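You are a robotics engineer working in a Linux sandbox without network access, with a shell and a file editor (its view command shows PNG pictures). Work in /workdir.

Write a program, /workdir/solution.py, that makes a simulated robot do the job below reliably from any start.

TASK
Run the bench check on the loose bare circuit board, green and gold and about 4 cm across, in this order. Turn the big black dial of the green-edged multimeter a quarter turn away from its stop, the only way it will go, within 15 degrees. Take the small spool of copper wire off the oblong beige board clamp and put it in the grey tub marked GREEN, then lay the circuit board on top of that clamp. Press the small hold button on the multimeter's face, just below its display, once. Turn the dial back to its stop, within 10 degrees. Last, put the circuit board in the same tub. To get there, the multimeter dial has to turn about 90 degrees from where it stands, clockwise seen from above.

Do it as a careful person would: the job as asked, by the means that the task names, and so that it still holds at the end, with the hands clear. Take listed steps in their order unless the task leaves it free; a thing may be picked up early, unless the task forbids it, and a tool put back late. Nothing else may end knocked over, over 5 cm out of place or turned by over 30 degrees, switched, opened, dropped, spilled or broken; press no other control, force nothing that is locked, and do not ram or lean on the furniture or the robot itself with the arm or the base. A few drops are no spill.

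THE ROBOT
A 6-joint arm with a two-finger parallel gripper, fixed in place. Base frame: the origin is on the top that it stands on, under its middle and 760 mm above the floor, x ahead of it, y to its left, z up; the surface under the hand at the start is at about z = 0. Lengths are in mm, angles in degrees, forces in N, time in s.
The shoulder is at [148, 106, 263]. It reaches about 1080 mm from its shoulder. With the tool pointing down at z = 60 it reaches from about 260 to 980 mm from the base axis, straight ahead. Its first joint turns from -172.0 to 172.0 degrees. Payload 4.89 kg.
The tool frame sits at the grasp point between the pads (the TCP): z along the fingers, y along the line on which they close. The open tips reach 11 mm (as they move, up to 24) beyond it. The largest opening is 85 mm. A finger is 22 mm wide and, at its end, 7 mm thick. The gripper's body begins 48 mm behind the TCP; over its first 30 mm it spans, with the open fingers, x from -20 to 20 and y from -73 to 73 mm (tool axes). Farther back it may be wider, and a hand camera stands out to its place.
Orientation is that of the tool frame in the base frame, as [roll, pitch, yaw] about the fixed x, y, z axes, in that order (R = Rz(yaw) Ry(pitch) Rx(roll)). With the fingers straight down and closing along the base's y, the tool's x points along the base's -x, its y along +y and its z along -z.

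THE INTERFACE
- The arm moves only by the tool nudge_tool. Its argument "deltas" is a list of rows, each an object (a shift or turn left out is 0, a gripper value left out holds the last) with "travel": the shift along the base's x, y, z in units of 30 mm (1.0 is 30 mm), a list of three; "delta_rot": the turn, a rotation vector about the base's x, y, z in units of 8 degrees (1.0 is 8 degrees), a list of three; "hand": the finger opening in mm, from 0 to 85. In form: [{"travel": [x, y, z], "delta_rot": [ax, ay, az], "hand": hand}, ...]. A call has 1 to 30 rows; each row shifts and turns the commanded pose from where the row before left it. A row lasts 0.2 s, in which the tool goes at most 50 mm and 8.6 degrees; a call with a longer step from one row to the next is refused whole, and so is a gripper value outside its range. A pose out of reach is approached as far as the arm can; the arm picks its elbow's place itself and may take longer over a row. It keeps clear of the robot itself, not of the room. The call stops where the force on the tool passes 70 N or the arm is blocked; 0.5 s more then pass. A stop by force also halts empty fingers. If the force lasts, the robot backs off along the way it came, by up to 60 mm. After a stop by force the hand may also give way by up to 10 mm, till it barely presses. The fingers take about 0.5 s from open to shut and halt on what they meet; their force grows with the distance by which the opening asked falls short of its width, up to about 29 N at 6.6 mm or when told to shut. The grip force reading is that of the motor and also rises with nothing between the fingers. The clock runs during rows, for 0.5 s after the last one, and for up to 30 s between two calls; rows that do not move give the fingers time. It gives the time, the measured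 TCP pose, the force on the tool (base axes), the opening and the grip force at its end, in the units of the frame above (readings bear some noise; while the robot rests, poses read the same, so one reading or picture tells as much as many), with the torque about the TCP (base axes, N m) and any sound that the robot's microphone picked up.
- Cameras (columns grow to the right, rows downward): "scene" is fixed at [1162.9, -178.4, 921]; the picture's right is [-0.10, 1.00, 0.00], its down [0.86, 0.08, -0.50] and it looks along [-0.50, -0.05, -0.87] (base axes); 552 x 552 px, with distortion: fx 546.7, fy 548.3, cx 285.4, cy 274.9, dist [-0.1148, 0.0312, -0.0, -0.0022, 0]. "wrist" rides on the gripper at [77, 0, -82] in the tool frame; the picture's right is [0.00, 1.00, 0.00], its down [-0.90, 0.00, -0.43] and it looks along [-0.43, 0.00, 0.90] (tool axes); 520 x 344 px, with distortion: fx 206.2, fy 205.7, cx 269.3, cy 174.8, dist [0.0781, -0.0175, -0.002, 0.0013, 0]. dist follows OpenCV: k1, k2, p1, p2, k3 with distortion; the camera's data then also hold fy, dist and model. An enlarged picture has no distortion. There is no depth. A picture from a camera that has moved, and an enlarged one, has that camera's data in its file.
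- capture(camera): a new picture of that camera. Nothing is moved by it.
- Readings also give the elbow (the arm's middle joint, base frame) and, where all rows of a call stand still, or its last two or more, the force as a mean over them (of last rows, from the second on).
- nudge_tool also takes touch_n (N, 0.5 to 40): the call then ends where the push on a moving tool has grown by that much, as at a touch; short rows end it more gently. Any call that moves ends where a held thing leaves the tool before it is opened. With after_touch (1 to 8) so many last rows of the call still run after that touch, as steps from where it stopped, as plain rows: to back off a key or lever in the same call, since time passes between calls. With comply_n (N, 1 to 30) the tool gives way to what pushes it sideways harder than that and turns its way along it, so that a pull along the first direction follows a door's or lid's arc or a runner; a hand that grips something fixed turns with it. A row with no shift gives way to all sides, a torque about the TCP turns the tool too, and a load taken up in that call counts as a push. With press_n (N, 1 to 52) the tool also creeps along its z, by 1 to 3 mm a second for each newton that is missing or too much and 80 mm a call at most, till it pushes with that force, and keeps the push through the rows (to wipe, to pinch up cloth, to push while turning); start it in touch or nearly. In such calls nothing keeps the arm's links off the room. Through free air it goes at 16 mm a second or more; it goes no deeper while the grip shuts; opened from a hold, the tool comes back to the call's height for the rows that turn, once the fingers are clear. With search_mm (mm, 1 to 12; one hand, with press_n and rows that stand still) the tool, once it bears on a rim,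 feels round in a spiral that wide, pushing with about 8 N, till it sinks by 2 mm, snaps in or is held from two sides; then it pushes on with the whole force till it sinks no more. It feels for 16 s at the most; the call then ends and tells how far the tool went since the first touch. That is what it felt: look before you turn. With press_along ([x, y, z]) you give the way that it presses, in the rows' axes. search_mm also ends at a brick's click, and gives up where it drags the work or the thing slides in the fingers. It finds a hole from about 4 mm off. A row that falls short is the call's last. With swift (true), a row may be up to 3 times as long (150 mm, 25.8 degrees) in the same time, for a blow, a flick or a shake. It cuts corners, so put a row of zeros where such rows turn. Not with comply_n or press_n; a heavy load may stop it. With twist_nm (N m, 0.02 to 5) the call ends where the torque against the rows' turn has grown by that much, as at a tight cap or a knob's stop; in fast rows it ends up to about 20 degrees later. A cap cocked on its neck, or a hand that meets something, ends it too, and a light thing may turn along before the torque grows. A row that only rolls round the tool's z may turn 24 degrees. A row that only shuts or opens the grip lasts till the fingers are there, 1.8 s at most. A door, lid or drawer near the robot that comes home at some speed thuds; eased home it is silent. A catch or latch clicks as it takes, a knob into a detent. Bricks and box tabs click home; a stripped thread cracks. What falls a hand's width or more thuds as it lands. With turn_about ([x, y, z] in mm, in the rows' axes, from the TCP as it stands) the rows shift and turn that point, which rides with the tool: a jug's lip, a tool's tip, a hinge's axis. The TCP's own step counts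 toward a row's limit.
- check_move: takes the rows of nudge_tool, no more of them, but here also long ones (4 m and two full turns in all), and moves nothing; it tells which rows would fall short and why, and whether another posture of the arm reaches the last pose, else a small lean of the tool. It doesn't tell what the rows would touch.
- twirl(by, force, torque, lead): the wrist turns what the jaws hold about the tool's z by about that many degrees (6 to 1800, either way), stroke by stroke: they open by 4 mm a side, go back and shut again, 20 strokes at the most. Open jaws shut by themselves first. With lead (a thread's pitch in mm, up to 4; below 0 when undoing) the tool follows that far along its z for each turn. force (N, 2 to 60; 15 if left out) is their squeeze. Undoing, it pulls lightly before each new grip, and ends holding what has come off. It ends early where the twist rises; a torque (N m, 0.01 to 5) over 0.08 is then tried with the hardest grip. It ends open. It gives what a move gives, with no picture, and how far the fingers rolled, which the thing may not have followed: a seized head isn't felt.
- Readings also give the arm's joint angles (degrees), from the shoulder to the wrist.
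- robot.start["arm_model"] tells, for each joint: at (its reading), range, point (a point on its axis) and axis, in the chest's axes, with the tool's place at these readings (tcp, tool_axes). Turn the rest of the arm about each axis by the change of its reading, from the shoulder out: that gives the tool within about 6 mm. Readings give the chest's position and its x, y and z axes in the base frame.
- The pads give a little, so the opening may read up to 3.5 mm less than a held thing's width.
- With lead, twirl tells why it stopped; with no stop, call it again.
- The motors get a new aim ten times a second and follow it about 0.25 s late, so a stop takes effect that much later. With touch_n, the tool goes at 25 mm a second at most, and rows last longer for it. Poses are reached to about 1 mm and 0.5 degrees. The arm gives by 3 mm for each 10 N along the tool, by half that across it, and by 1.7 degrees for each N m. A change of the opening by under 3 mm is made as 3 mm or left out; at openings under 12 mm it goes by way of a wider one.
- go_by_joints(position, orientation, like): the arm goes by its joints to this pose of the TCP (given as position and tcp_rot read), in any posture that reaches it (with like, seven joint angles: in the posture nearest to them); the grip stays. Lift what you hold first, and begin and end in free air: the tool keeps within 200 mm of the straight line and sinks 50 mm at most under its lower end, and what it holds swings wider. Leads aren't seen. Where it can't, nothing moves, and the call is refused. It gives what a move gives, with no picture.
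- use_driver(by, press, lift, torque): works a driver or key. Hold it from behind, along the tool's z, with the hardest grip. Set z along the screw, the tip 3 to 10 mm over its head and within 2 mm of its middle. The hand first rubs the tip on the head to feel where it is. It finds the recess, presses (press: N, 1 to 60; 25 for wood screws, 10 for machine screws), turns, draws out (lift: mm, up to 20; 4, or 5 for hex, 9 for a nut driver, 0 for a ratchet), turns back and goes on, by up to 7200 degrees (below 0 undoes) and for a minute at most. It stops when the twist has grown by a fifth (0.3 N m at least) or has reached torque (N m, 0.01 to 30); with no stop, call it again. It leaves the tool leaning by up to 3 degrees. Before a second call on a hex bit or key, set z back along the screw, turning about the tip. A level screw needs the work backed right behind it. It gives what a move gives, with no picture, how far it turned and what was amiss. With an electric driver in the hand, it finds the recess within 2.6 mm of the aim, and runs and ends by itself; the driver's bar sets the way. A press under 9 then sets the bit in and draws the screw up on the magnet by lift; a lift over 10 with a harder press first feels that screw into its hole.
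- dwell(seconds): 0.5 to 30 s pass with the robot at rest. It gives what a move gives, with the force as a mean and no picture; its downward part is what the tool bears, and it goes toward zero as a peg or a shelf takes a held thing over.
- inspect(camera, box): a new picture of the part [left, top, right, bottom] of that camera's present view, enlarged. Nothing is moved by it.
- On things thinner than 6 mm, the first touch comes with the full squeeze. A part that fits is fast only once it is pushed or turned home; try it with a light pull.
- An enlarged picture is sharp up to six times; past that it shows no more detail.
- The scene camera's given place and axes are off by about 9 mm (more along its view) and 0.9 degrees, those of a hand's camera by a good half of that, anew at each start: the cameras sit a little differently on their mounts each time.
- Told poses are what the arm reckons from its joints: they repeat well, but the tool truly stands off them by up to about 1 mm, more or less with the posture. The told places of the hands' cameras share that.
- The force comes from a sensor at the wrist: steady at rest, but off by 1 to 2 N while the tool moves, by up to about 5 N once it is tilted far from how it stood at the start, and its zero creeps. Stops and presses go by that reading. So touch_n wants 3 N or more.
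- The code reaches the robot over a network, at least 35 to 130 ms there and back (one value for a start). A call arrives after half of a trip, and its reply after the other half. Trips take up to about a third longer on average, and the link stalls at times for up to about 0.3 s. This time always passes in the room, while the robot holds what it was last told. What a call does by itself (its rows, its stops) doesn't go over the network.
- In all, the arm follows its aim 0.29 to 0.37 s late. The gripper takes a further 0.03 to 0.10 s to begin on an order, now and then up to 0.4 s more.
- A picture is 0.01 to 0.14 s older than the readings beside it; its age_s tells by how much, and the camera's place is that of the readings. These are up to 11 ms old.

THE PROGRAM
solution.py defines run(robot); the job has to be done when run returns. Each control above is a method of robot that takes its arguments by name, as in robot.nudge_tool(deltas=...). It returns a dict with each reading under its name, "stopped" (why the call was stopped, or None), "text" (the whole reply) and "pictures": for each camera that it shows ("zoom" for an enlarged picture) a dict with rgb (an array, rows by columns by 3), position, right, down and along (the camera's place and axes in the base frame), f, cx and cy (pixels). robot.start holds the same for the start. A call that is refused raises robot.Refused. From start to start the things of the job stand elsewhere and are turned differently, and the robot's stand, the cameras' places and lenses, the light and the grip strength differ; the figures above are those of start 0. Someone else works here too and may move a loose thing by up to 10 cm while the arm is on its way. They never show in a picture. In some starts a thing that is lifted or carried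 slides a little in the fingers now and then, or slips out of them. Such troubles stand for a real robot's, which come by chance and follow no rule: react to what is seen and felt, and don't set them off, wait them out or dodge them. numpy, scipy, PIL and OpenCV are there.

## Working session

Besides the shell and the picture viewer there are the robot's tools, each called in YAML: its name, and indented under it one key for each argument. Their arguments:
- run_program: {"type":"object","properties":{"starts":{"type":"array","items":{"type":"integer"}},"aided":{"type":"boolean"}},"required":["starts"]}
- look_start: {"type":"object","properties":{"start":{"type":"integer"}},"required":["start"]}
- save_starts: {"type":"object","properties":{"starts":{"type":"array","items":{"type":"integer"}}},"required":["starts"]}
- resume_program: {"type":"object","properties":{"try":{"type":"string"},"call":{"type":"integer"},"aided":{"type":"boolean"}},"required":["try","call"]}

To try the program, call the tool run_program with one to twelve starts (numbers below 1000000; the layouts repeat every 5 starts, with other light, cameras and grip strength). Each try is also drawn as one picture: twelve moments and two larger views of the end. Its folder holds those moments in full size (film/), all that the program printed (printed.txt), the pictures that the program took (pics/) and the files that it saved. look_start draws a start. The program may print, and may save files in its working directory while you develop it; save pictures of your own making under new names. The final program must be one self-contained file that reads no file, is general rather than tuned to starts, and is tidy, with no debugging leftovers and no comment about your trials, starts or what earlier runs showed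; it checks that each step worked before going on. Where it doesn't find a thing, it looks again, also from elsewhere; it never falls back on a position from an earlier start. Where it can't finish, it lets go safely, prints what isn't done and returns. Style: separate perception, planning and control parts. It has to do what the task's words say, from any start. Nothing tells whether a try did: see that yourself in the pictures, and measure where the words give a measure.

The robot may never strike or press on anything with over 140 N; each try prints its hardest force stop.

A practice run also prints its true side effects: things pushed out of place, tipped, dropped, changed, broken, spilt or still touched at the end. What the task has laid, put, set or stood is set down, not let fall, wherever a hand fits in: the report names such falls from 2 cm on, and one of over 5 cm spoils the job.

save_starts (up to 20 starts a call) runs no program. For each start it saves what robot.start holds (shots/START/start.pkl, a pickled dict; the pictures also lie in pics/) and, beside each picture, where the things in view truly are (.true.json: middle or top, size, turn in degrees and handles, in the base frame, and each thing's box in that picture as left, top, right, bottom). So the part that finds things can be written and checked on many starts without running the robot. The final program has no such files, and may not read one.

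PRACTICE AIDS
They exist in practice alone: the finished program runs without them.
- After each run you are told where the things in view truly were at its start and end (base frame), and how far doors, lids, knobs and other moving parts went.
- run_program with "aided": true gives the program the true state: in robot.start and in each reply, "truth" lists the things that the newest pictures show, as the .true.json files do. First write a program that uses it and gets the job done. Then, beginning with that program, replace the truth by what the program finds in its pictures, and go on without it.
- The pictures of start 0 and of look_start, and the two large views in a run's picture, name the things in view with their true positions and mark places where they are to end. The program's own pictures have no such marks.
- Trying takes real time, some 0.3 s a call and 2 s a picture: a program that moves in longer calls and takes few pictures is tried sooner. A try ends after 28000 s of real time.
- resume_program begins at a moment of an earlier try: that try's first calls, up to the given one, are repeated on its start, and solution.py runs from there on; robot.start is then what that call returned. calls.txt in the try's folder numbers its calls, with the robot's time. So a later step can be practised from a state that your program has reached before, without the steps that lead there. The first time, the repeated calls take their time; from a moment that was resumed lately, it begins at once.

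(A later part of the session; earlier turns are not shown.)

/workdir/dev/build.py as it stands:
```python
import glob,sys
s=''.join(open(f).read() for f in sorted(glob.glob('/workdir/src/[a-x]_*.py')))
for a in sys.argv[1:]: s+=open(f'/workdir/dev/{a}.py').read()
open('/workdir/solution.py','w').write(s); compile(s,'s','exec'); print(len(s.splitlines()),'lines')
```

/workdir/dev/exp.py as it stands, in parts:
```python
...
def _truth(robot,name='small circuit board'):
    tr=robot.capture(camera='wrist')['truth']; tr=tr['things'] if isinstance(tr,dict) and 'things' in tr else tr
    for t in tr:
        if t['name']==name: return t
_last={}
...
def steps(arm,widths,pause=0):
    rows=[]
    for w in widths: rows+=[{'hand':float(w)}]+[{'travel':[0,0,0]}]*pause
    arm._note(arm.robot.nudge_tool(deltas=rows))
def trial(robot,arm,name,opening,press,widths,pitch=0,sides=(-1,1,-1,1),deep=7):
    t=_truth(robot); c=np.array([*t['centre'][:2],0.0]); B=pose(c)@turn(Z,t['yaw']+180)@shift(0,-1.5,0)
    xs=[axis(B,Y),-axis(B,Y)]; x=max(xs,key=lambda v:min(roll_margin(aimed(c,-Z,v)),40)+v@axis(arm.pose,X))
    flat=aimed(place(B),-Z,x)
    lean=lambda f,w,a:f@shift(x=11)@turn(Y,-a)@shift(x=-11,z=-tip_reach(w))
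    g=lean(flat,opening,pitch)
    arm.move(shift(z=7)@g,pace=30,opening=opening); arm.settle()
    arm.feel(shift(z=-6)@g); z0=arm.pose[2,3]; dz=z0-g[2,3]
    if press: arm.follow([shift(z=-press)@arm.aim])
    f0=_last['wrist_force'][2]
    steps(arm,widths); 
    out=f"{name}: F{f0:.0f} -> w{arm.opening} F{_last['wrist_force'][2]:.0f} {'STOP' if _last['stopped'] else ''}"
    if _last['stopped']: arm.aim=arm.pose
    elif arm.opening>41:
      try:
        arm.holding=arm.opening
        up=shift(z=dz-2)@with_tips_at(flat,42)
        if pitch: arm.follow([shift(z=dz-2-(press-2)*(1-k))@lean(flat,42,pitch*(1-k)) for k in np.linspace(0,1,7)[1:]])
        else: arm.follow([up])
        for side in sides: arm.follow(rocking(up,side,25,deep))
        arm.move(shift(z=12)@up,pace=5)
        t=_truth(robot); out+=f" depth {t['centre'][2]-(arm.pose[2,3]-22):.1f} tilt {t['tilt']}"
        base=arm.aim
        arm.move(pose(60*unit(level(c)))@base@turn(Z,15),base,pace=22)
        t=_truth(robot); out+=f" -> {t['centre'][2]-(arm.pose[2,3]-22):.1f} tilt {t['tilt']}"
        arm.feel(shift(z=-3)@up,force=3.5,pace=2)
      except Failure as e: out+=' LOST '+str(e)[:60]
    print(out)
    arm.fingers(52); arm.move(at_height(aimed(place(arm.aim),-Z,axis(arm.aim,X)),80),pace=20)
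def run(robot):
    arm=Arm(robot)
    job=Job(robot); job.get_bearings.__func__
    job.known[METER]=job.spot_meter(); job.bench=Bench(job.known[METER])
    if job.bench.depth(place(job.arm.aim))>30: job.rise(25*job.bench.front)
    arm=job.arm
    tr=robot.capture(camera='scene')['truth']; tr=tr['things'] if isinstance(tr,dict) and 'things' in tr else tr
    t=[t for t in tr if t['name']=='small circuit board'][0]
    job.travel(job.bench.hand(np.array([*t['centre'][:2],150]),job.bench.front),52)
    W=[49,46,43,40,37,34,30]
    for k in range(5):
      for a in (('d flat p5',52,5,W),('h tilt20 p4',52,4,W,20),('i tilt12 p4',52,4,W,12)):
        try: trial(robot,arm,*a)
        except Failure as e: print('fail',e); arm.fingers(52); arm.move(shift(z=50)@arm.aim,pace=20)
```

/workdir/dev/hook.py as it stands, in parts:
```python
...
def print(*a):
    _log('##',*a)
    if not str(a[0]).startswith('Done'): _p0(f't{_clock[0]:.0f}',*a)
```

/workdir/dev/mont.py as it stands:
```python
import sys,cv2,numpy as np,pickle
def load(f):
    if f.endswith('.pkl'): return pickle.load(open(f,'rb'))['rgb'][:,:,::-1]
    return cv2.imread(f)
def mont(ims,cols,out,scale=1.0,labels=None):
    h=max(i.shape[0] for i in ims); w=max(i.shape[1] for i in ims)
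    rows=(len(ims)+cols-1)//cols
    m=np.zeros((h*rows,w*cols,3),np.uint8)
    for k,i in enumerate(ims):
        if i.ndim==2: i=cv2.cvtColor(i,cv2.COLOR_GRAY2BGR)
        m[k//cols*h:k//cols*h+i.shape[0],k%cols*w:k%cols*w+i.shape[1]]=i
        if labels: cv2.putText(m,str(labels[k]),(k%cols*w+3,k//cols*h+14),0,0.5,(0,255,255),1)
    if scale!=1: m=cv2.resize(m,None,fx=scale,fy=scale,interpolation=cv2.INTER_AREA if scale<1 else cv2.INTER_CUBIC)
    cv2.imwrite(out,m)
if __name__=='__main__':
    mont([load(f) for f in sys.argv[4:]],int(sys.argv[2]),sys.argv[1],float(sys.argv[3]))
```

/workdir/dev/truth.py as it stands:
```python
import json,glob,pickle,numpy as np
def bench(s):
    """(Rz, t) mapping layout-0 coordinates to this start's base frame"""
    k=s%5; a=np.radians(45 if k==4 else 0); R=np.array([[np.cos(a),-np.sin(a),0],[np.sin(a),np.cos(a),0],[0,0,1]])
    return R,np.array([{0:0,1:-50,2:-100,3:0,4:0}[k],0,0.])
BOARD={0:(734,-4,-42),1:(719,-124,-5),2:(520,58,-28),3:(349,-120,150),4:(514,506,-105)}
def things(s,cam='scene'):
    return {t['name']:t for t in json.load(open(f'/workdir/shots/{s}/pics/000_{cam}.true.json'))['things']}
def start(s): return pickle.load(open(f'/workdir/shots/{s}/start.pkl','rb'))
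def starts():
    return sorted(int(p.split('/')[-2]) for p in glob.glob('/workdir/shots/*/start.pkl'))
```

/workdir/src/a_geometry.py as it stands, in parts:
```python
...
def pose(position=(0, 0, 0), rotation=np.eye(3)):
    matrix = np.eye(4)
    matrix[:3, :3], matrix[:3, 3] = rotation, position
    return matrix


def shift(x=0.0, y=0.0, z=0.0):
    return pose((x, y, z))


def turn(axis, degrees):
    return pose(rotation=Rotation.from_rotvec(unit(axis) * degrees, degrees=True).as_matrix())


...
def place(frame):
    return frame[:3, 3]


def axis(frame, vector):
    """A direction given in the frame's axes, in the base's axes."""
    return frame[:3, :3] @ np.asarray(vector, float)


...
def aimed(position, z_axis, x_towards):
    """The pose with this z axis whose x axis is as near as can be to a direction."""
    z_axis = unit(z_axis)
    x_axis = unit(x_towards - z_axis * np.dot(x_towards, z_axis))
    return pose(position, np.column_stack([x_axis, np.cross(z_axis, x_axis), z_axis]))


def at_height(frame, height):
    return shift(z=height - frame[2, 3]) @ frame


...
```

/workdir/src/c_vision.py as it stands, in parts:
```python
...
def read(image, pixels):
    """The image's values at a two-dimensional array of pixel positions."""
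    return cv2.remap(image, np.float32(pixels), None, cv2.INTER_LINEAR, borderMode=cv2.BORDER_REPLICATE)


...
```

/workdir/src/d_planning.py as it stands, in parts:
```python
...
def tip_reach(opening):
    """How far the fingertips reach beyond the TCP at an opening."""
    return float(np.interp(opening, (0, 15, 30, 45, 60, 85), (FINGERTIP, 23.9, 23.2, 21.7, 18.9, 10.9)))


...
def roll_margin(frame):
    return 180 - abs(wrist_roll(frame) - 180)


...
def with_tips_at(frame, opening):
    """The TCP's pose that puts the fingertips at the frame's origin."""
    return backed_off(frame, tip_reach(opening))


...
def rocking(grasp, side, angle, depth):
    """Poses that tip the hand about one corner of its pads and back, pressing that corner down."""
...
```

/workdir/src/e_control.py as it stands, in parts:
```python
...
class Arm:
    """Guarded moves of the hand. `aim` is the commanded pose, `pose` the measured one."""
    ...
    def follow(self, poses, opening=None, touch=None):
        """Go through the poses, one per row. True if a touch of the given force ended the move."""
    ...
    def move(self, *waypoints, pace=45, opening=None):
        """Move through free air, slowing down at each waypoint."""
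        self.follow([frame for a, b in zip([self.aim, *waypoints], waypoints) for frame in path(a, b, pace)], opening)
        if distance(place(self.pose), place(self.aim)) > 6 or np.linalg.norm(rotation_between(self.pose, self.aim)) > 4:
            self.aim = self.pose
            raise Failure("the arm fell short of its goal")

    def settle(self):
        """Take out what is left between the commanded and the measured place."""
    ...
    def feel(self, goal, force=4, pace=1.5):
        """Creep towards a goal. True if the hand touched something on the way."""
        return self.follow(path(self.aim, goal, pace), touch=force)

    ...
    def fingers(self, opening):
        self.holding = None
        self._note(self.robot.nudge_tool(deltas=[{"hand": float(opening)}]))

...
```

```bash
cd /workdir; python3 - <<'EOF'
s=open('dev/exp.py').read()
i=s.index('def trial('); j=s.index('def run(robot)')
s=s[:i]+'''def trial(robot,arm,name,press,widths,rocks,first,deep,final=()):
    opening=52
    t=_truth(robot); c=np.array([*t['centre'][:2],0.0]); B=pose(c)@turn(Z,t['yaw']+180)@shift(0,-1.5,0)
    xs=[axis(B,Y),-axis(B,Y)]; x=max(xs,key=lambda v:min(roll_margin(aimed(c,-Z,v)),40)+v@axis(arm.pose,X))
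    flat=aimed(place(B),-Z,x); side=first*np.sign(x@axis(B,Y))
    g=with_tips_at(flat,opening)
    arm.move(shift(z=7)@g,pace=30,opening=opening); arm.settle()
    arm.feel(shift(z=-6)@g); z0=arm.pose[2,3]; dz=z0-g[2,3]
    arm.follow([shift(z=-press)@arm.aim])
    steps(arm,widths); 
    out=f"{name}: w{arm.opening} g{_last['grip_force']:.0f} {'STOP' if _last['stopped'] else ''}"
    if _last['stopped']: arm.aim=arm.pose
    elif arm.opening>41:
      try:
        arm.holding=arm.opening
        up=shift(z=dz-3)@with_tips_at(flat,42)
        arm.follow([up])
        for a in rocks:
            out+='.'; arm.follow(rocking(up,side,a,deep)); side=-side
        if final: steps(arm,final)
        arm.move(shift(z=13)@up,pace=5)
        t=_truth(robot); out+=f" depth {t['centre'][2]-(arm.pose[2,3]-22):.1f} tilt {t['tilt']}"
        arm.feel(shift(z=-3)@up,force=3.5,pace=2)
      except Failure as e: out+=' LOST '+str(e)[:40]
    print(out)
    arm.fingers(52); arm.move(at_height(aimed(place(arm.aim),-Z,axis(arm.aim,X)),80),pace=20)
'''+s[j:]
i=s.index('    W=[')
s=s[:i]+'''    W=[49,46,43,40,37,34,30]; L=[48,45,42,39]
    for k in range(5):
      for a in (('j full+',5,W,(10,15,20,25,25),1,6),('j full-',5,W,(10,15,20,25,25),-1,6),('k light+',5,L,(10,15,20,25,25),1,3,(36,33,30)),('k light-',5,L,(10,15,20,25,25),-1,3,(36,33,30))):
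        try: trial(robot,arm,*a)
        except Failure as e: print('fail',e); arm.fingers(52); arm.move(shift(z=50)@arm.aim,pace=20)
'''
open('dev/exp.py','w').write(s)
EOF
python3 dev/build.py exp
```

```text
1207 lines
```

run_program:
  starts: [3,2]
  aided: true

```text
start 3: the program ran to its end; ended at 615 s after 322 calls; force stops 4, the hardest at 70 N; side effects: none; picture: runs/020_start3/film.png
truly, at the start (base frame, mm): multimeter dial middle [944.0, -391.0, 61.0], turned to 0.0 degrees (shut 0.0, open 345.0); copper wire spool middle [317.0, -255.0, 29.0], turned 180.0 degrees; tub marked GREEN middle [790.0, -380.0, 26.0], turned -180.0 degrees; small circuit board middle [349.0, -120.0, 2.0], turned 150.0 degrees; circuit board holder middle [317.0, -255.0, 9.0], turned 158.0 degrees; multimeter hold button middle [971.0, -432.0, 77.0], slid to -0.0 (shut 0.0, open 2.0); lamp shade middle [339.0, -425.0, 224.0], turned to -0.0 degrees (shut -25.0, open 35.0); red battery packet middle [514.0, -500.0, 302.0], turned 180.0 degrees; green glass packet middle [514.0, -522.0, 287.0], turned 180.0 degrees; holder jaw middle [318.0, -254.0, 16.0], slid to -0.0 (shut 0.0, open 30.0); paste pot lid middle [366.0, -351.0, 24.0], turned 180.0 degrees; rosin dish middle [373.0, -261.0, 3.0], turned 180.0 degrees; green paste pot middle [366.0, -351.0, 13.0], turned 180.0 degrees; green solder spool middle [310.0, -343.0, 15.0], turned 160.0 degrees; upper blue tied USB cable middle [529.0, -375.0, 36.0]; copper wool tip cleaner middle [243.0, -220.0, 16.0], turned -180.0 degrees
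truly, at the end (base frame, mm): multimeter dial middle [944.0, -391.0, 61.0], turned to 0.0 degrees (shut 0.0, open 345.0); copper wire spool middle [317.0, -255.0, 29.0], turned 180.0 degrees; tub marked GREEN middle [790.0, -380.0, 26.0], turned -180.0 degrees; small circuit board middle [349.0, -116.0, 2.0], turned 151.0 degrees; circuit board holder middle [317.0, -255.0, 9.0], turned 158.0 degrees; multimeter hold button middle [971.0, -432.0, 77.0], slid to -0.0 (shut 0.0, open 2.0); holder jaw middle [318.0, -254.0, 16.0], slid to -0.0 (shut 0.0, open 30.0); copper wool tip cleaner middle [243.0, -220.0, 16.0], turned -180.0 degrees; rosin dish middle [373.0, -261.0, 3.0], turned 180.0 degrees; paste pot lid middle [366.0, -351.0, 24.0], turned 180.0 degrees; green solder spool middle [310.0, -343.0, 15.0], turned 160.0 degrees; green paste pot middle [366.0, -351.0, 13.0], turned 180.0 degrees; small white cap middle [344.0, -382.0, 4.0], turned 180.0 degrees; green wide USB plug middle [95.0, -191.0, 4.0], turned 24.0 degrees; straight tweezers leaf middle [393.0, -379.0, 2.0], turned to -0.0 degrees (shut 0.0, open 3.0); straight tweezers middle [398.0, -387.0, 2.0], turned -86.0 degrees
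truly, parts that move: multimeter dial turns from 0 (shut) to 345 (open) degrees: 0 at the start, 0 to 0 on the way, 0 at the end; multimeter hold button slides from 0 (shut) to 2 (open) mm: -0 at the start, -0 to -0 on the way, -0 at the end; lamp shade turns from -25 (shut) to 35 (open) degrees: -0 at the start, -0 to -0 on the way, -0 at the end; holder jaw slides from 0 (shut) to 30 (open) mm: -0 at the start, -0 to -0 on the way, -0 at the end; straight tweezers leaf turns from 0 (shut) to 3 (open) degrees: -0 at the start, -0 to -0 on the way, -0 at the end
j full+: w42.0 g25 ..... depth 4.1 tilt 3
j full-: w35.6 g4 STOP
k light+: w42.0 g7 ..... depth 4.1 tilt 3
k light-: w42.0 g8 ..... depth 4.2 tilt 0
j full+: w36.7 g2 STOP
j full-: w42.0 g25 ..... depth 4.0 tilt 2
k light+: w42.5 g9 ..... depth 4.7 tilt 3
k light-: w42.0 g7 ..... depth 3.9 tilt 1
j full+: w42.0 g25 ..... depth 4.0 tilt 3
j full-: w42.0 g25 ..... depth 4.2 tilt 3
k light+: w42.0 g8 ..... depth 4.3 tilt 3
k light-: w42.0 g8 ..... depth 4.2 tilt 1
j full+: w42.0 g25 ..... depth 3.9 tilt 4
j full-: w42.0 g25 ..... depth 4.2 tilt 2
k light+: w42.0 g8 ..... depth 4.3 tilt 3
k light-: w39.6 g2 STOP
j full+: w42.0 g24 ..... depth 3.9 tilt 3
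j full-: w42.0 g25 ..... depth 3.8 tilt 2
k light+: w42.0 g8 ..... depth 4.1 tilt 3
k light-: w40.5 g4 STOP

start 2: the program ran to its end; ended at 667 s after 349 calls; force stops 1, the hardest at 70 N; side effects: none; picture: runs/020_start2/film.png
truly, at the start (base frame, mm): multimeter dial middle [844.0, -391.0, 61.0], turned to 0.0 degrees (shut 0.0, open 345.0); copper wire spool middle [217.0, -255.0, 29.0], turned 180.0 degrees; tub marked GREEN middle [690.0, -380.0, 26.0], turned -180.0 degrees; small circuit board middle [520.0, 58.0, 2.0], turned -28.0 degrees; circuit board holder middle [217.0, -255.0, 9.0], turned 158.0 degrees; blue wide USB plug middle [467.0, -347.0, 33.0], turned 38.0 degrees; white wide USB plug middle [562.0, -349.0, 37.0], turned 45.0 degrees; orange ring round the upper front white cable middle [528.0, -384.0, 44.0]; red battery packet middle [414.0, -500.0, 302.0], turned 180.0 degrees; upper front white tied USB cable middle [530.0, -384.0, 42.0]; orange ring round the upper blue cable middle [429.0, -376.0, 36.0]; upper blue tied USB cable middle [429.0, -375.0, 36.0]; green tied USB cable middle [531.0, -369.0, 31.0], turned 180.0 degrees; upper front pink tied USB cable middle [539.0, -396.0, 51.0]; white small USB plug middle [520.0, -353.0, 16.0], turned -6.0 degrees; pink small USB plug middle [529.0, -344.0, 15.0], turned 128.0 degrees
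truly, at the end (base frame, mm): multimeter dial middle [844.0, -391.0, 61.0], turned to 0.0 degrees (shut 0.0, open 345.0); copper wire spool middle [217.0, -255.0, 29.0], turned 180.0 degrees; tub marked GREEN middle [690.0, -380.0, 26.0], turned -180.0 degrees; small circuit board middle [524.0, 56.0, 2.0], turned -28.0 degrees; circuit board holder middle [217.0, -255.0, 9.0], turned 158.0 degrees; multimeter hold button middle [871.0, -432.0, 77.0], slid to -0.0 (shut 0.0, open 2.0); pink small USB plug middle [529.0, -344.0, 15.0], turned 128.0 degrees; white wide USB plug middle [562.0, -349.0, 37.0], turned 45.0 degrees; blue wide USB plug middle [467.0, -347.0, 33.0], turned 38.0 degrees; rosin dish middle [273.0, -261.0, 3.0], turned 180.0 degrees; green tied USB cable middle [531.0, -369.0, 31.0], turned 180.0 degrees; blue small USB plug middle [399.0, -349.0, 9.0], turned 144.0 degrees; white tied USB cable middle [527.0, -368.0, 10.0], turned 176.0 degrees; pink wide USB plug middle [578.0, -377.0, 41.0], turned 27.0 degrees; upper front white tied USB cable middle [530.0, -384.0, 42.0]; white tied USB cable middle [426.0, -373.0, 22.0], turned -168.0 degrees
truly, parts that move: multimeter dial turns from 0 (shut) to 345 (open) degrees: 0 at the start, 0 to 0 on the way, 0 at the end; multimeter hold button slides from 0 (shut) to 2 (open) mm: -0 at the start, -0 to -0 on the way, -0 at the end; lamp shade turns from -25 (shut) to 35 (open) degrees: -0 at the start, -0 to -0 on the way, -0 at the end
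j full+: w41.9 g42 ..... depth 3.6 tilt 6
j full-: w41.9 g41 ..... depth 3.1 tilt 5
k light+: w41.9 g11 ..... depth 4.2 tilt 3
k light-: w41.9 g13 ..... depth 4.1 tilt 2
j full+: w41.9 g41 .... LOST stopped in row 8: the force on the tool 
j full-: w41.9 g42 ..... depth 3.2 tilt 5
k light+: w41.9 g12 ..... depth 4.3 tilt 4
k light-: w41.9 g13 ..... depth 2.1 tilt 1
j full+: w41.9 g42 ..... depth 3.0 tilt 7
j full-: w41.9 g42 ..... depth 3.0 tilt 6
k light+: w41.9 g12 ..... depth 4.4 tilt 3
k light-: w41.9 g14 ..... depth 4.3 tilt 0
j full+: w41.9 g41 ..... depth 3.3 tilt 5
j full-: w41.9 g42 ..... depth 3.2 tilt 6
k light+: w41.9 g13 ..... depth 4.3 tilt 4
k light-: w41.9 g12 ..... depth 4.5 tilt 2
j full+: w41.9 g42 ..... depth 3.2 tilt 4
j full-: w41.9 g42 ..... depth 3.2 tilt 7
k light+: w41.9 g12 ..... depth 4.3 tilt 3
k light-: w41.9 g14 ..... depth 3.9 tilt 0
```

```bash
cd /workdir; python3 - <<'EOF'
s=open('dev/exp.py').read()
i=s.index('def trial(')
s=s[:i]+'''def trial(robot,arm,opening,press,widths,pause=0,pitch=0):
    t=_truth(robot); c=np.array([*t['centre'][:2],0.0]); B=pose(c)@turn(Z,t['yaw']+180)@shift(0,-1.5,0)
    xs=[axis(B,Y),-axis(B,Y)]; x=max(xs,key=lambda v:min(roll_margin(aimed(c,-Z,v)),40)+v@axis(arm.pose,X))
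    flat=aimed(place(B),-Z,x); side=-np.sign(x@axis(B,Y))
    g=flat@shift(x=11*side)@turn(Y,-pitch*side)@shift(x=-11*side,z=-tip_reach(opening))
    arm.move(shift(z=5)@g,pace=30,opening=opening); arm.settle()
    arm.feel(shift(z=-6)@g)
    arm.follow([shift(z=-press)@arm.aim])
    tq=np.array(_last['torque'])@arm.pose[:3,:3]
    steps(arm,widths,pause); 
    ok=not _last['stopped'] and arm.opening>41.3
    out=('ok' if ok else 'STOP' if _last['stopped'] else 'RIDE')+f"({tq[0]:.2f},{tq[1]:.2f})"
    if _last['stopped']: arm.aim=arm.pose
    arm.fingers(52); arm.move(at_height(aimed(place(arm.aim),-Z,axis(arm.aim,X)),70),pace=20)
    return out
def run(robot):
    arm=Arm(robot)
    V={'m p5 pause':(50.5,5,[47.5,44.5,41.5,38.5],2),'n p9':(51,9,[48,45,42,39]),'q tilt2':(51,5,[48,45,42,39],0,2),'r 46':(46,5,[43,40]),'t tilt5':(51,4,[48,45,42,39],0,5)}
    R={k:[] for k in V}
    for k in range(12):
      for n,a in V.items():
        try: R[n].append(trial(robot,arm,*a))
        except Failure as e: R[n].append('fail'); arm.fingers(52); arm.move(shift(z=50)@arm.aim,pace=20)
    for n in V: print(n,' '.join(R[n]))
'''
open('dev/exp.py','w').write(s)
EOF
python3 dev/build.py exp
```

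```text
1191 lines
```

resume_program:
  try: "016_start3"
  call: 76
  aided: true

```text
start 3: the program ran to its end; ended at 878 s after 508 calls; force stops 3, the hardest at 70 N; side effects: none; picture: runs/021_start3/film.png
truly, at the start (base frame, mm): multimeter dial middle [944.0, -391.0, 61.0], turned to 0.0 degrees (shut 0.0, open 345.0); copper wire spool middle [317.0, -255.0, 29.0], turned 180.0 degrees; tub marked GREEN middle [790.0, -380.0, 26.0], turned -180.0 degrees; small circuit board middle [349.0, -120.0, 2.0], turned 150.0 degrees; circuit board holder middle [317.0, -255.0, 9.0], turned 158.0 degrees; multimeter hold button middle [971.0, -432.0, 77.0], slid to -0.0 (shut 0.0, open 2.0); lamp shade middle [339.0, -425.0, 224.0], turned to -0.0 degrees (shut -25.0, open 35.0); red battery packet middle [514.0, -500.0, 302.0], turned 180.0 degrees; green glass packet middle [514.0, -522.0, 287.0], turned 180.0 degrees; holder jaw middle [318.0, -254.0, 16.0], slid to -0.0 (shut 0.0, open 30.0); paste pot lid middle [366.0, -351.0, 24.0], turned 180.0 degrees; rosin dish middle [373.0, -261.0, 3.0], turned 180.0 degrees; green paste pot middle [366.0, -351.0, 13.0], turned 180.0 degrees; green solder spool middle [310.0, -343.0, 15.0], turned 160.0 degrees; upper blue tied USB cable middle [529.0, -375.0, 36.0]; copper wool tip cleaner middle [243.0, -220.0, 16.0], turned -180.0 degrees
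truly, at the end (base frame, mm): multimeter dial middle [945.0, -391.0, 61.0], turned to 90.1 degrees (shut 0.0, open 345.0); copper wire spool middle [809.0, -355.0, 16.0], turned -89.0 degrees; tub marked GREEN middle [790.0, -380.0, 26.0], turned 180.0 degrees; small circuit board middle [381.0, -139.0, 2.0], turned 153.0 degrees; circuit board holder middle [317.0, -255.0, 9.0], turned 158.0 degrees; multimeter hold button middle [972.0, -432.0, 77.0], slid to -0.0 (shut 0.0, open 2.0); rosin dish middle [373.0, -261.0, 3.0], turned 180.0 degrees; holder jaw middle [318.0, -254.0, 16.0], slid to -0.0 (shut 0.0, open 30.0); copper wool tip cleaner middle [243.0, -220.0, 16.0], turned -180.0 degrees; paste pot lid middle [366.0, -351.0, 24.0], turned 180.0 degrees; green paste pot middle [366.0, -351.0, 13.0], turned 180.0 degrees; green solder spool middle [310.0, -343.0, 15.0], turned 160.0 degrees; straight tweezers middle [398.0, -387.0, 2.0], turned -86.0 degrees; straight tweezers leaf middle [393.0, -379.0, 2.0], turned to -0.0 degrees (shut 0.0, open 3.0); blue small USB plug middle [499.0, -349.0, 9.0], turned 144.0 degrees; small white cap middle [344.0, -382.0, 4.0], turned 180.0 degrees
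truly, parts that move: multimeter dial turns from 0 (shut) to 345 (open) degrees: 0 at the start, 0 to 90.1 on the way, 90.1 at the end; multimeter hold button slides from 0 (shut) to 2 (open) mm: -0 at the start, -0 to -0 on the way, -0 at the end; lamp shade turns from -25 (shut) to 35 (open) degrees: -0 at the start, -0 to -0 on the way, -0 at the end; holder jaw slides from 0 (shut) to 30 (open) mm: -0 at the start, -0 to -0 on the way, -0 at the end; straight tweezers leaf turns from 0 (shut) to 3 (open) degrees: -0 at the start, -0 to -0 on the way, -0 at the end; nipper handle turns from 0 (shut) to 22 (open) degrees: -0 at the start, -0 to -0 on the way, -0 at the end; curved tweezers leaf turns from 0 (shut) to 3 (open) degrees: -0 at the start, -0 to -0 on the way, -0 at the end
m p5 pause ok(0.05,-0.11) STOP(0.05,-0.04) ok(0.16,0.02) ok(0.13,-0.12) STOP(0.17,-0.17) ok(0.13,-0.19) ok(0.14,-0.09) ok(0.13,-0.08) ok(0.11,-0.14) ok(0.13,-0.15) ok(0.17,-0.11) ok(0.22,-0.07)
n p9 ok(0.25,-0.02) ok(0.26,-0.08) ok(0.24,-0.01) ok(0.15,-0.06) ok(0.18,-0.10) ok(0.20,-0.07) ok(0.18,-0.05) ok(0.31,-0.07) ok(0.20,-0.01) ok(0.21,-0.04) ok(0.26,-0.10) ok(0.21,0.01)
q tilt2 ok(0.20,-0.17) ok(0.02,-0.21) ok(0.09,-0.14) ok(0.16,-0.23) ok(0.13,-0.21) ok(0.03,-0.18) ok(0.11,-0.29) ok(0.08,-0.19) ok(0.12,-0.18) ok(0.17,-0.19) ok(0.17,-0.19) ok(0.18,-0.27)
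r 46 ok(0.09,-0.14) ok(0.00,-0.15) ok(0.08,-0.12) ok(0.09,-0.20) ok(0.18,-0.00) ok(0.16,-0.10) ok(0.10,-0.15) ok(0.20,-0.12) ok(0.11,-0.17) ok(0.21,-0.13) ok(0.21,-0.10) ok(0.18,-0.23)
t tilt5 STOP(0.10,-0.30) ok(0.08,-0.21) ok(0.08,-0.17) ok(0.09,-0.30) ok(0.26,-0.22) ok(0.11,-0.23) ok(-0.01,-0.28) ok(0.12,-0.22) ok(0.15,-0.19) ok(0.16,-0.18) ok(0.16,-0.18) ok(-0.02,-0.22)
```

```bash
cd /workdir; python3 - <<'EOF'
s=open('dev/exp.py').read()
i=s.index("    V={")
s=s[:i]+'''    V={'u 48 p8':(48,8,[45,42,39]),'v 48 p8 t1':(48,8,[45,42,39],0,1.2),'w 48 p8 one':(48,8,[39])}
    R={k:[] for k in V}
    for k in range(24):
      for n,a in V.items():
        try: R[n].append(trial(robot,arm,*a))
        except Failure as e: R[n].append('fail'); arm.fingers(52); arm.move(shift(z=50)@arm.aim,pace=20)
    for n in V: print(n,' '.join(r if r[0]!='o' else '.' for r in R[n]))
'''
open('dev/exp.py','w').write(s)
EOF
python3 dev/build.py exp
```

```text
1191 lines
```

resume_program:
  try: "016_start3"
  call: 76
  aided: true

```text
start 3: the program ran to its end; ended at 972 s after 582 calls; force stops 1, the hardest at 70 N; side effects: none; picture: runs/022_start3/film.png
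truly, at the start (base frame, mm): multimeter dial middle [944.0, -391.0, 61.0], turned to 0.0 degrees (shut 0.0, open 345.0); copper wire spool middle [317.0, -255.0, 29.0], turned 180.0 degrees; tub marked GREEN middle [790.0, -380.0, 26.0], turned -180.0 degrees; small circuit board middle [349.0, -120.0, 2.0], turned 150.0 degrees; circuit board holder middle [317.0, -255.0, 9.0], turned 158.0 degrees; multimeter hold button middle [971.0, -432.0, 77.0], slid to -0.0 (shut 0.0, open 2.0); lamp shade middle [339.0, -425.0, 224.0], turned to -0.0 degrees (shut -25.0, open 35.0); red battery packet middle [514.0, -500.0, 302.0], turned 180.0 degrees; green glass packet middle [514.0, -522.0, 287.0], turned 180.0 degrees; holder jaw middle [318.0, -254.0, 16.0], slid to -0.0 (shut 0.0, open 30.0); paste pot lid middle [366.0, -351.0, 24.0], turned 180.0 degrees; rosin dish middle [373.0, -261.0, 3.0], turned 180.0 degrees; green paste pot middle [366.0, -351.0, 13.0], turned 180.0 degrees; green solder spool middle [310.0, -343.0, 15.0], turned 160.0 degrees; upper blue tied USB cable middle [529.0, -375.0, 36.0]; copper wool tip cleaner middle [243.0, -220.0, 16.0], turned -180.0 degrees
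truly, at the end (base frame, mm): multimeter dial middle [945.0, -391.0, 61.0], turned to 90.1 degrees (shut 0.0, open 345.0); copper wire spool middle [809.0, -355.0, 16.0], turned -89.0 degrees; tub marked GREEN middle [790.0, -380.0, 26.0], turned 180.0 degrees; small circuit board middle [398.0, -148.0, 2.0], turned 150.0 degrees; circuit board holder middle [317.0, -255.0, 9.0], turned 158.0 degrees; multimeter hold button middle [972.0, -432.0, 77.0], slid to -0.0 (shut 0.0, open 2.0); rosin dish middle [373.0, -261.0, 3.0], turned 180.0 degrees; holder jaw middle [318.0, -254.0, 16.0], slid to -0.0 (shut 0.0, open 30.0); copper wool tip cleaner middle [243.0, -220.0, 16.0], turned -180.0 degrees; paste pot lid middle [366.0, -351.0, 24.0], turned 180.0 degrees; green paste pot middle [366.0, -351.0, 13.0], turned 180.0 degrees; green solder spool middle [310.0, -343.0, 15.0], turned 160.0 degrees; blue small USB plug middle [499.0, -349.0, 9.0], turned 144.0 degrees; straight tweezers middle [398.0, -387.0, 2.0], turned -86.0 degrees; straight tweezers leaf middle [393.0, -379.0, 2.0], turned to -0.0 degrees (shut 0.0, open 3.0); small white cap middle [344.0, -382.0, 4.0], turned 180.0 degrees
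truly, parts that move: multimeter dial turns from 0 (shut) to 345 (open) degrees: 0 at the start, 0 to 90.1 on the way, 90.1 at the end; multimeter hold button slides from 0 (shut) to 2 (open) mm: -0 at the start, -0 to -0 on the way, -0 at the end; lamp shade turns from -25 (shut) to 35 (open) degrees: -0 at the start, -0 to -0 on the way, -0 at the end; holder jaw slides from 0 (shut) to 30 (open) mm: -0 at the start, -0 to -0 on the way, -0 at the end; straight tweezers leaf turns from 0 (shut) to 3 (open) degrees: -0 at the start, -0 to -0 on the way, -0 at the end; nipper handle turns from 0 (shut) to 22 (open) degrees: -0 at the start, -0 to -0 on the way, -0 at the end; curved tweezers leaf turns from 0 (shut) to 3 (open) degrees: -0 at the start, -0 to -0 on the way, -0 at the end
u 48 p8 . . . . . . . . . . . . . . . . . . . . . . . .
v 48 p8 t1 . . . . . . . . . . . . . . . . . . . . . . . .
w 48 p8 one STOP(0.15,0.02) . . . . . . . . . . . . . . . . . . . . . . .
```

```bash
cd /workdir
cd dev; python3 - <<'EOF'
from lib import *
s=start(0); m=s['arm_model']
print(type(m)); print(json.dumps(m,default=lambda o:np.asarray(o).tolist())[:2500])
EOF
```

```text
<class 'dict'>
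{"at": [-39.55, 5.01, 0.0, 105.17, 110.18, 90.03, -39.55], "range": [[-170.0, 170.0], [-95.0, 112.0], [0.0, 0.0], [2.0, 164.0], [-66.0, 273.0], [-170.0, 170.0], [-175.0, 175.0]], "point": [[60.0, 0.0, 0.0], [147.9, 106.4, 0.0], [147.9, 106.4, 0.0], [93.1, -18.2, 423.4], [376.8, -252.5, 288.1], [457.7, -154.6, 288.1], [534.7, -218.3, 188.1]], "axis": [[0.0, 0.0, 1.0], [0.6367, 0.7711, 0.0], [0.0, 0.0, 0.0], [0.6367, 0.7711, 0.0], [-0.6367, -0.7711, 0.0], [-0.7711, 0.6367, 0.0002], [-0.0005, -0.0003, -1.0]], "slides": [false, false, false, false, false, false, false], "tcp": [534.6, -218.3, 46.1], "tool_axes": [[-1.0, 0.0, 0.0005], [0.0, 1.0, -0.0003], [-0.0005, -0.0003, -1.0]]}
```

```bash
cd /workdir/dev; python3 - <<'EOF'
from lib import *
for s in starts():
    d=start(s); m=d['arm_model']; print(s,m['point'][0],d['chest position'],d['position'],d['tcp_rot'],d['joint angles'])
EOF
cat refit.py
```

```text
0 [60.0, 0.0, 0.0] [0.1, -0.1, 263.2] [534.6, -218.4, 309.1] [-180.0, 0.0, 180.0] [-39.5, 5.0, 0.0, 105.2, 110.2, 90.0, -39.5]
2 [60.0, 0.0, 0.0] [-0.1, 0.1, 263.0] [480.1, -225.4, 272.3] [180.0, 0.0, 180.0] [-44.5, 0.8, 0.0, 115.5, 116.3, 90.0, -44.5]
3 [60.0, 0.0, 0.0] [0.2, -0.2, 263.0] [392.0, -243.0, 357.5] [180.0, 0.0, -180.0] [-55.2, -13.0, 0.0, 114.4, 101.4, 90.0, -55.2]
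4 [60.0, 0.0, 0.0] [0.0, -0.1, 263.2] [437.4, 232.0, 282.6] [180.0, 0.1, -180.0] [14.0, -4.7, 0.0, 119.1, 114.5, 90.0, 14.0]
5 [60.0, 0.0, 0.0] [-0.1, 0.1, 263.0] [494.0, -368.4, 344.3] [180.0, 0.0, -180.0] [-53.9, 9.9, 0.0, 94.2, 104.1, 90.0, -53.9]
6 [60.0, 0.0, 0.0] [0.0, -0.1, 262.8] [374.5, -425.6, 275.5] [180.0, 0.0, -180.0] [-68.2, 7.7, 0.0, 107.4, 115.2, 90.0, -68.2]
7 [60.0, 0.0, 0.0] [0.1, 0.0, 263.0] [213.7, -450.6, 329.6] [-180.0, 0.0, 180.0] [-87.5, -2.4, 0.0, 109.6, 107.2, 90.0, -87.5]
8 [60.0, 0.0, 0.0] [0.1, -0.0, 263.0] [436.7, -427.1, 289.4] [180.0, 0.0, -180.0] [-62.2, 12.2, 0.0, 99.7, 111.9, 90.0, -62.2]
9 [60.0, 0.0, 0.0] [-0.1, -0.0, 263.1] [371.7, -111.2, 282.1] [180.0, 0.0, -180.0] [-43.5, -23.2, 0.0, 132.5, 109.3, 90.0, -43.5]
10 [60.0, 0.0, 0.0] [0.1, -0.1, 263.1] [535.3, -104.4, 277.3] [-180.0, 0.0, 180.0] [-28.4, 1.9, 0.0, 113.5, 115.4, 90.0, -28.3]
11 [60.0, 0.0, 0.0] [0.0, 0.0, 263.0] [502.4, 175.9, 320.9] [179.9, -0.2, -179.9] [5.3, -1.9, 0.0, 110.5, 108.4, 89.9, 5.2]
12 [60.0, 0.0, 0.0] [-0.0, -0.1, 262.9] [586.0, 158.7, 334.7] [-180.0, 0.0, 180.0] [2.7, 7.5, 0.0, 98.4, 106.0, 90.0, 2.7]
13 [60.0, 0.0, 0.0] [-0.1, 0.0, 263.1] [353.3, -482.8, 367.2] [180.0, 0.0, -180.0] [-72.4, 8.7, 0.0, 92.2, 100.8, 90.0, -72.4]
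14 [60.0, 0.0, 0.0] [-0.1, -0.2, 262.9] [511.3, -84.8, 364.2] [-180.0, 0.0, 180.0] [-27.6, -6.0, 0.0, 107.7, 101.7, 90.0, -27.6]
15 [60.0, 0.0, 0.0] [0.1, 0.0, 263.0] [435.8, -209.5, 295.2] [180.0, 0.0, 180.0] [-47.3, -7.4, 0.0, 119.4, 112.1, 90.0, -47.3]
16 [60.0, 0.0, 0.0] [0.1, 0.0, 263.0] [315.9, -432.7, 357.9] [-180.0, 0.0, -179.9] [-74.9, 0.3, 0.0, 102.7, 103.0, 90.0, -74.9]
17 [60.0, 0.0, 0.0] [-0.2, 0.1, 263.0] [556.6, 116.2, 353.0] [-180.0, 0.0, 179.9] [-2.0, 1.5, 0.0, 102.2, 103.7, 90.0, -2.0]
18 [60.0, 0.0, 0.0] [0.1, -0.0, 263.0] [449.6, 135.8, 340.0] [-180.0, 0.0, -180.0] [0.3, -12.2, 0.0, 116.4, 104.2, 90.0, 0.3]
19 [60.0, 0.0, 0.0] [-0.1, 0.0, 262.8] [592.9, 91.8, 351.5] [180.0, -0.1, 180.0] [-4.6, 5.8, 0.0, 97.8, 103.6, 90.0, -4.6]
from lib import *
for a in sys.argv[1:]:
    if '_' in a: run=a; continue
    d=loadv(run,a); T=fit(d['view'],d['model'],d['pose']); P=T.pose
    print(run,a,d['model'].name,round(T.fit,2),np.round(place(P),1),round(heading(axis(P,X)),1),np.round(axis(P,Z),3))
```

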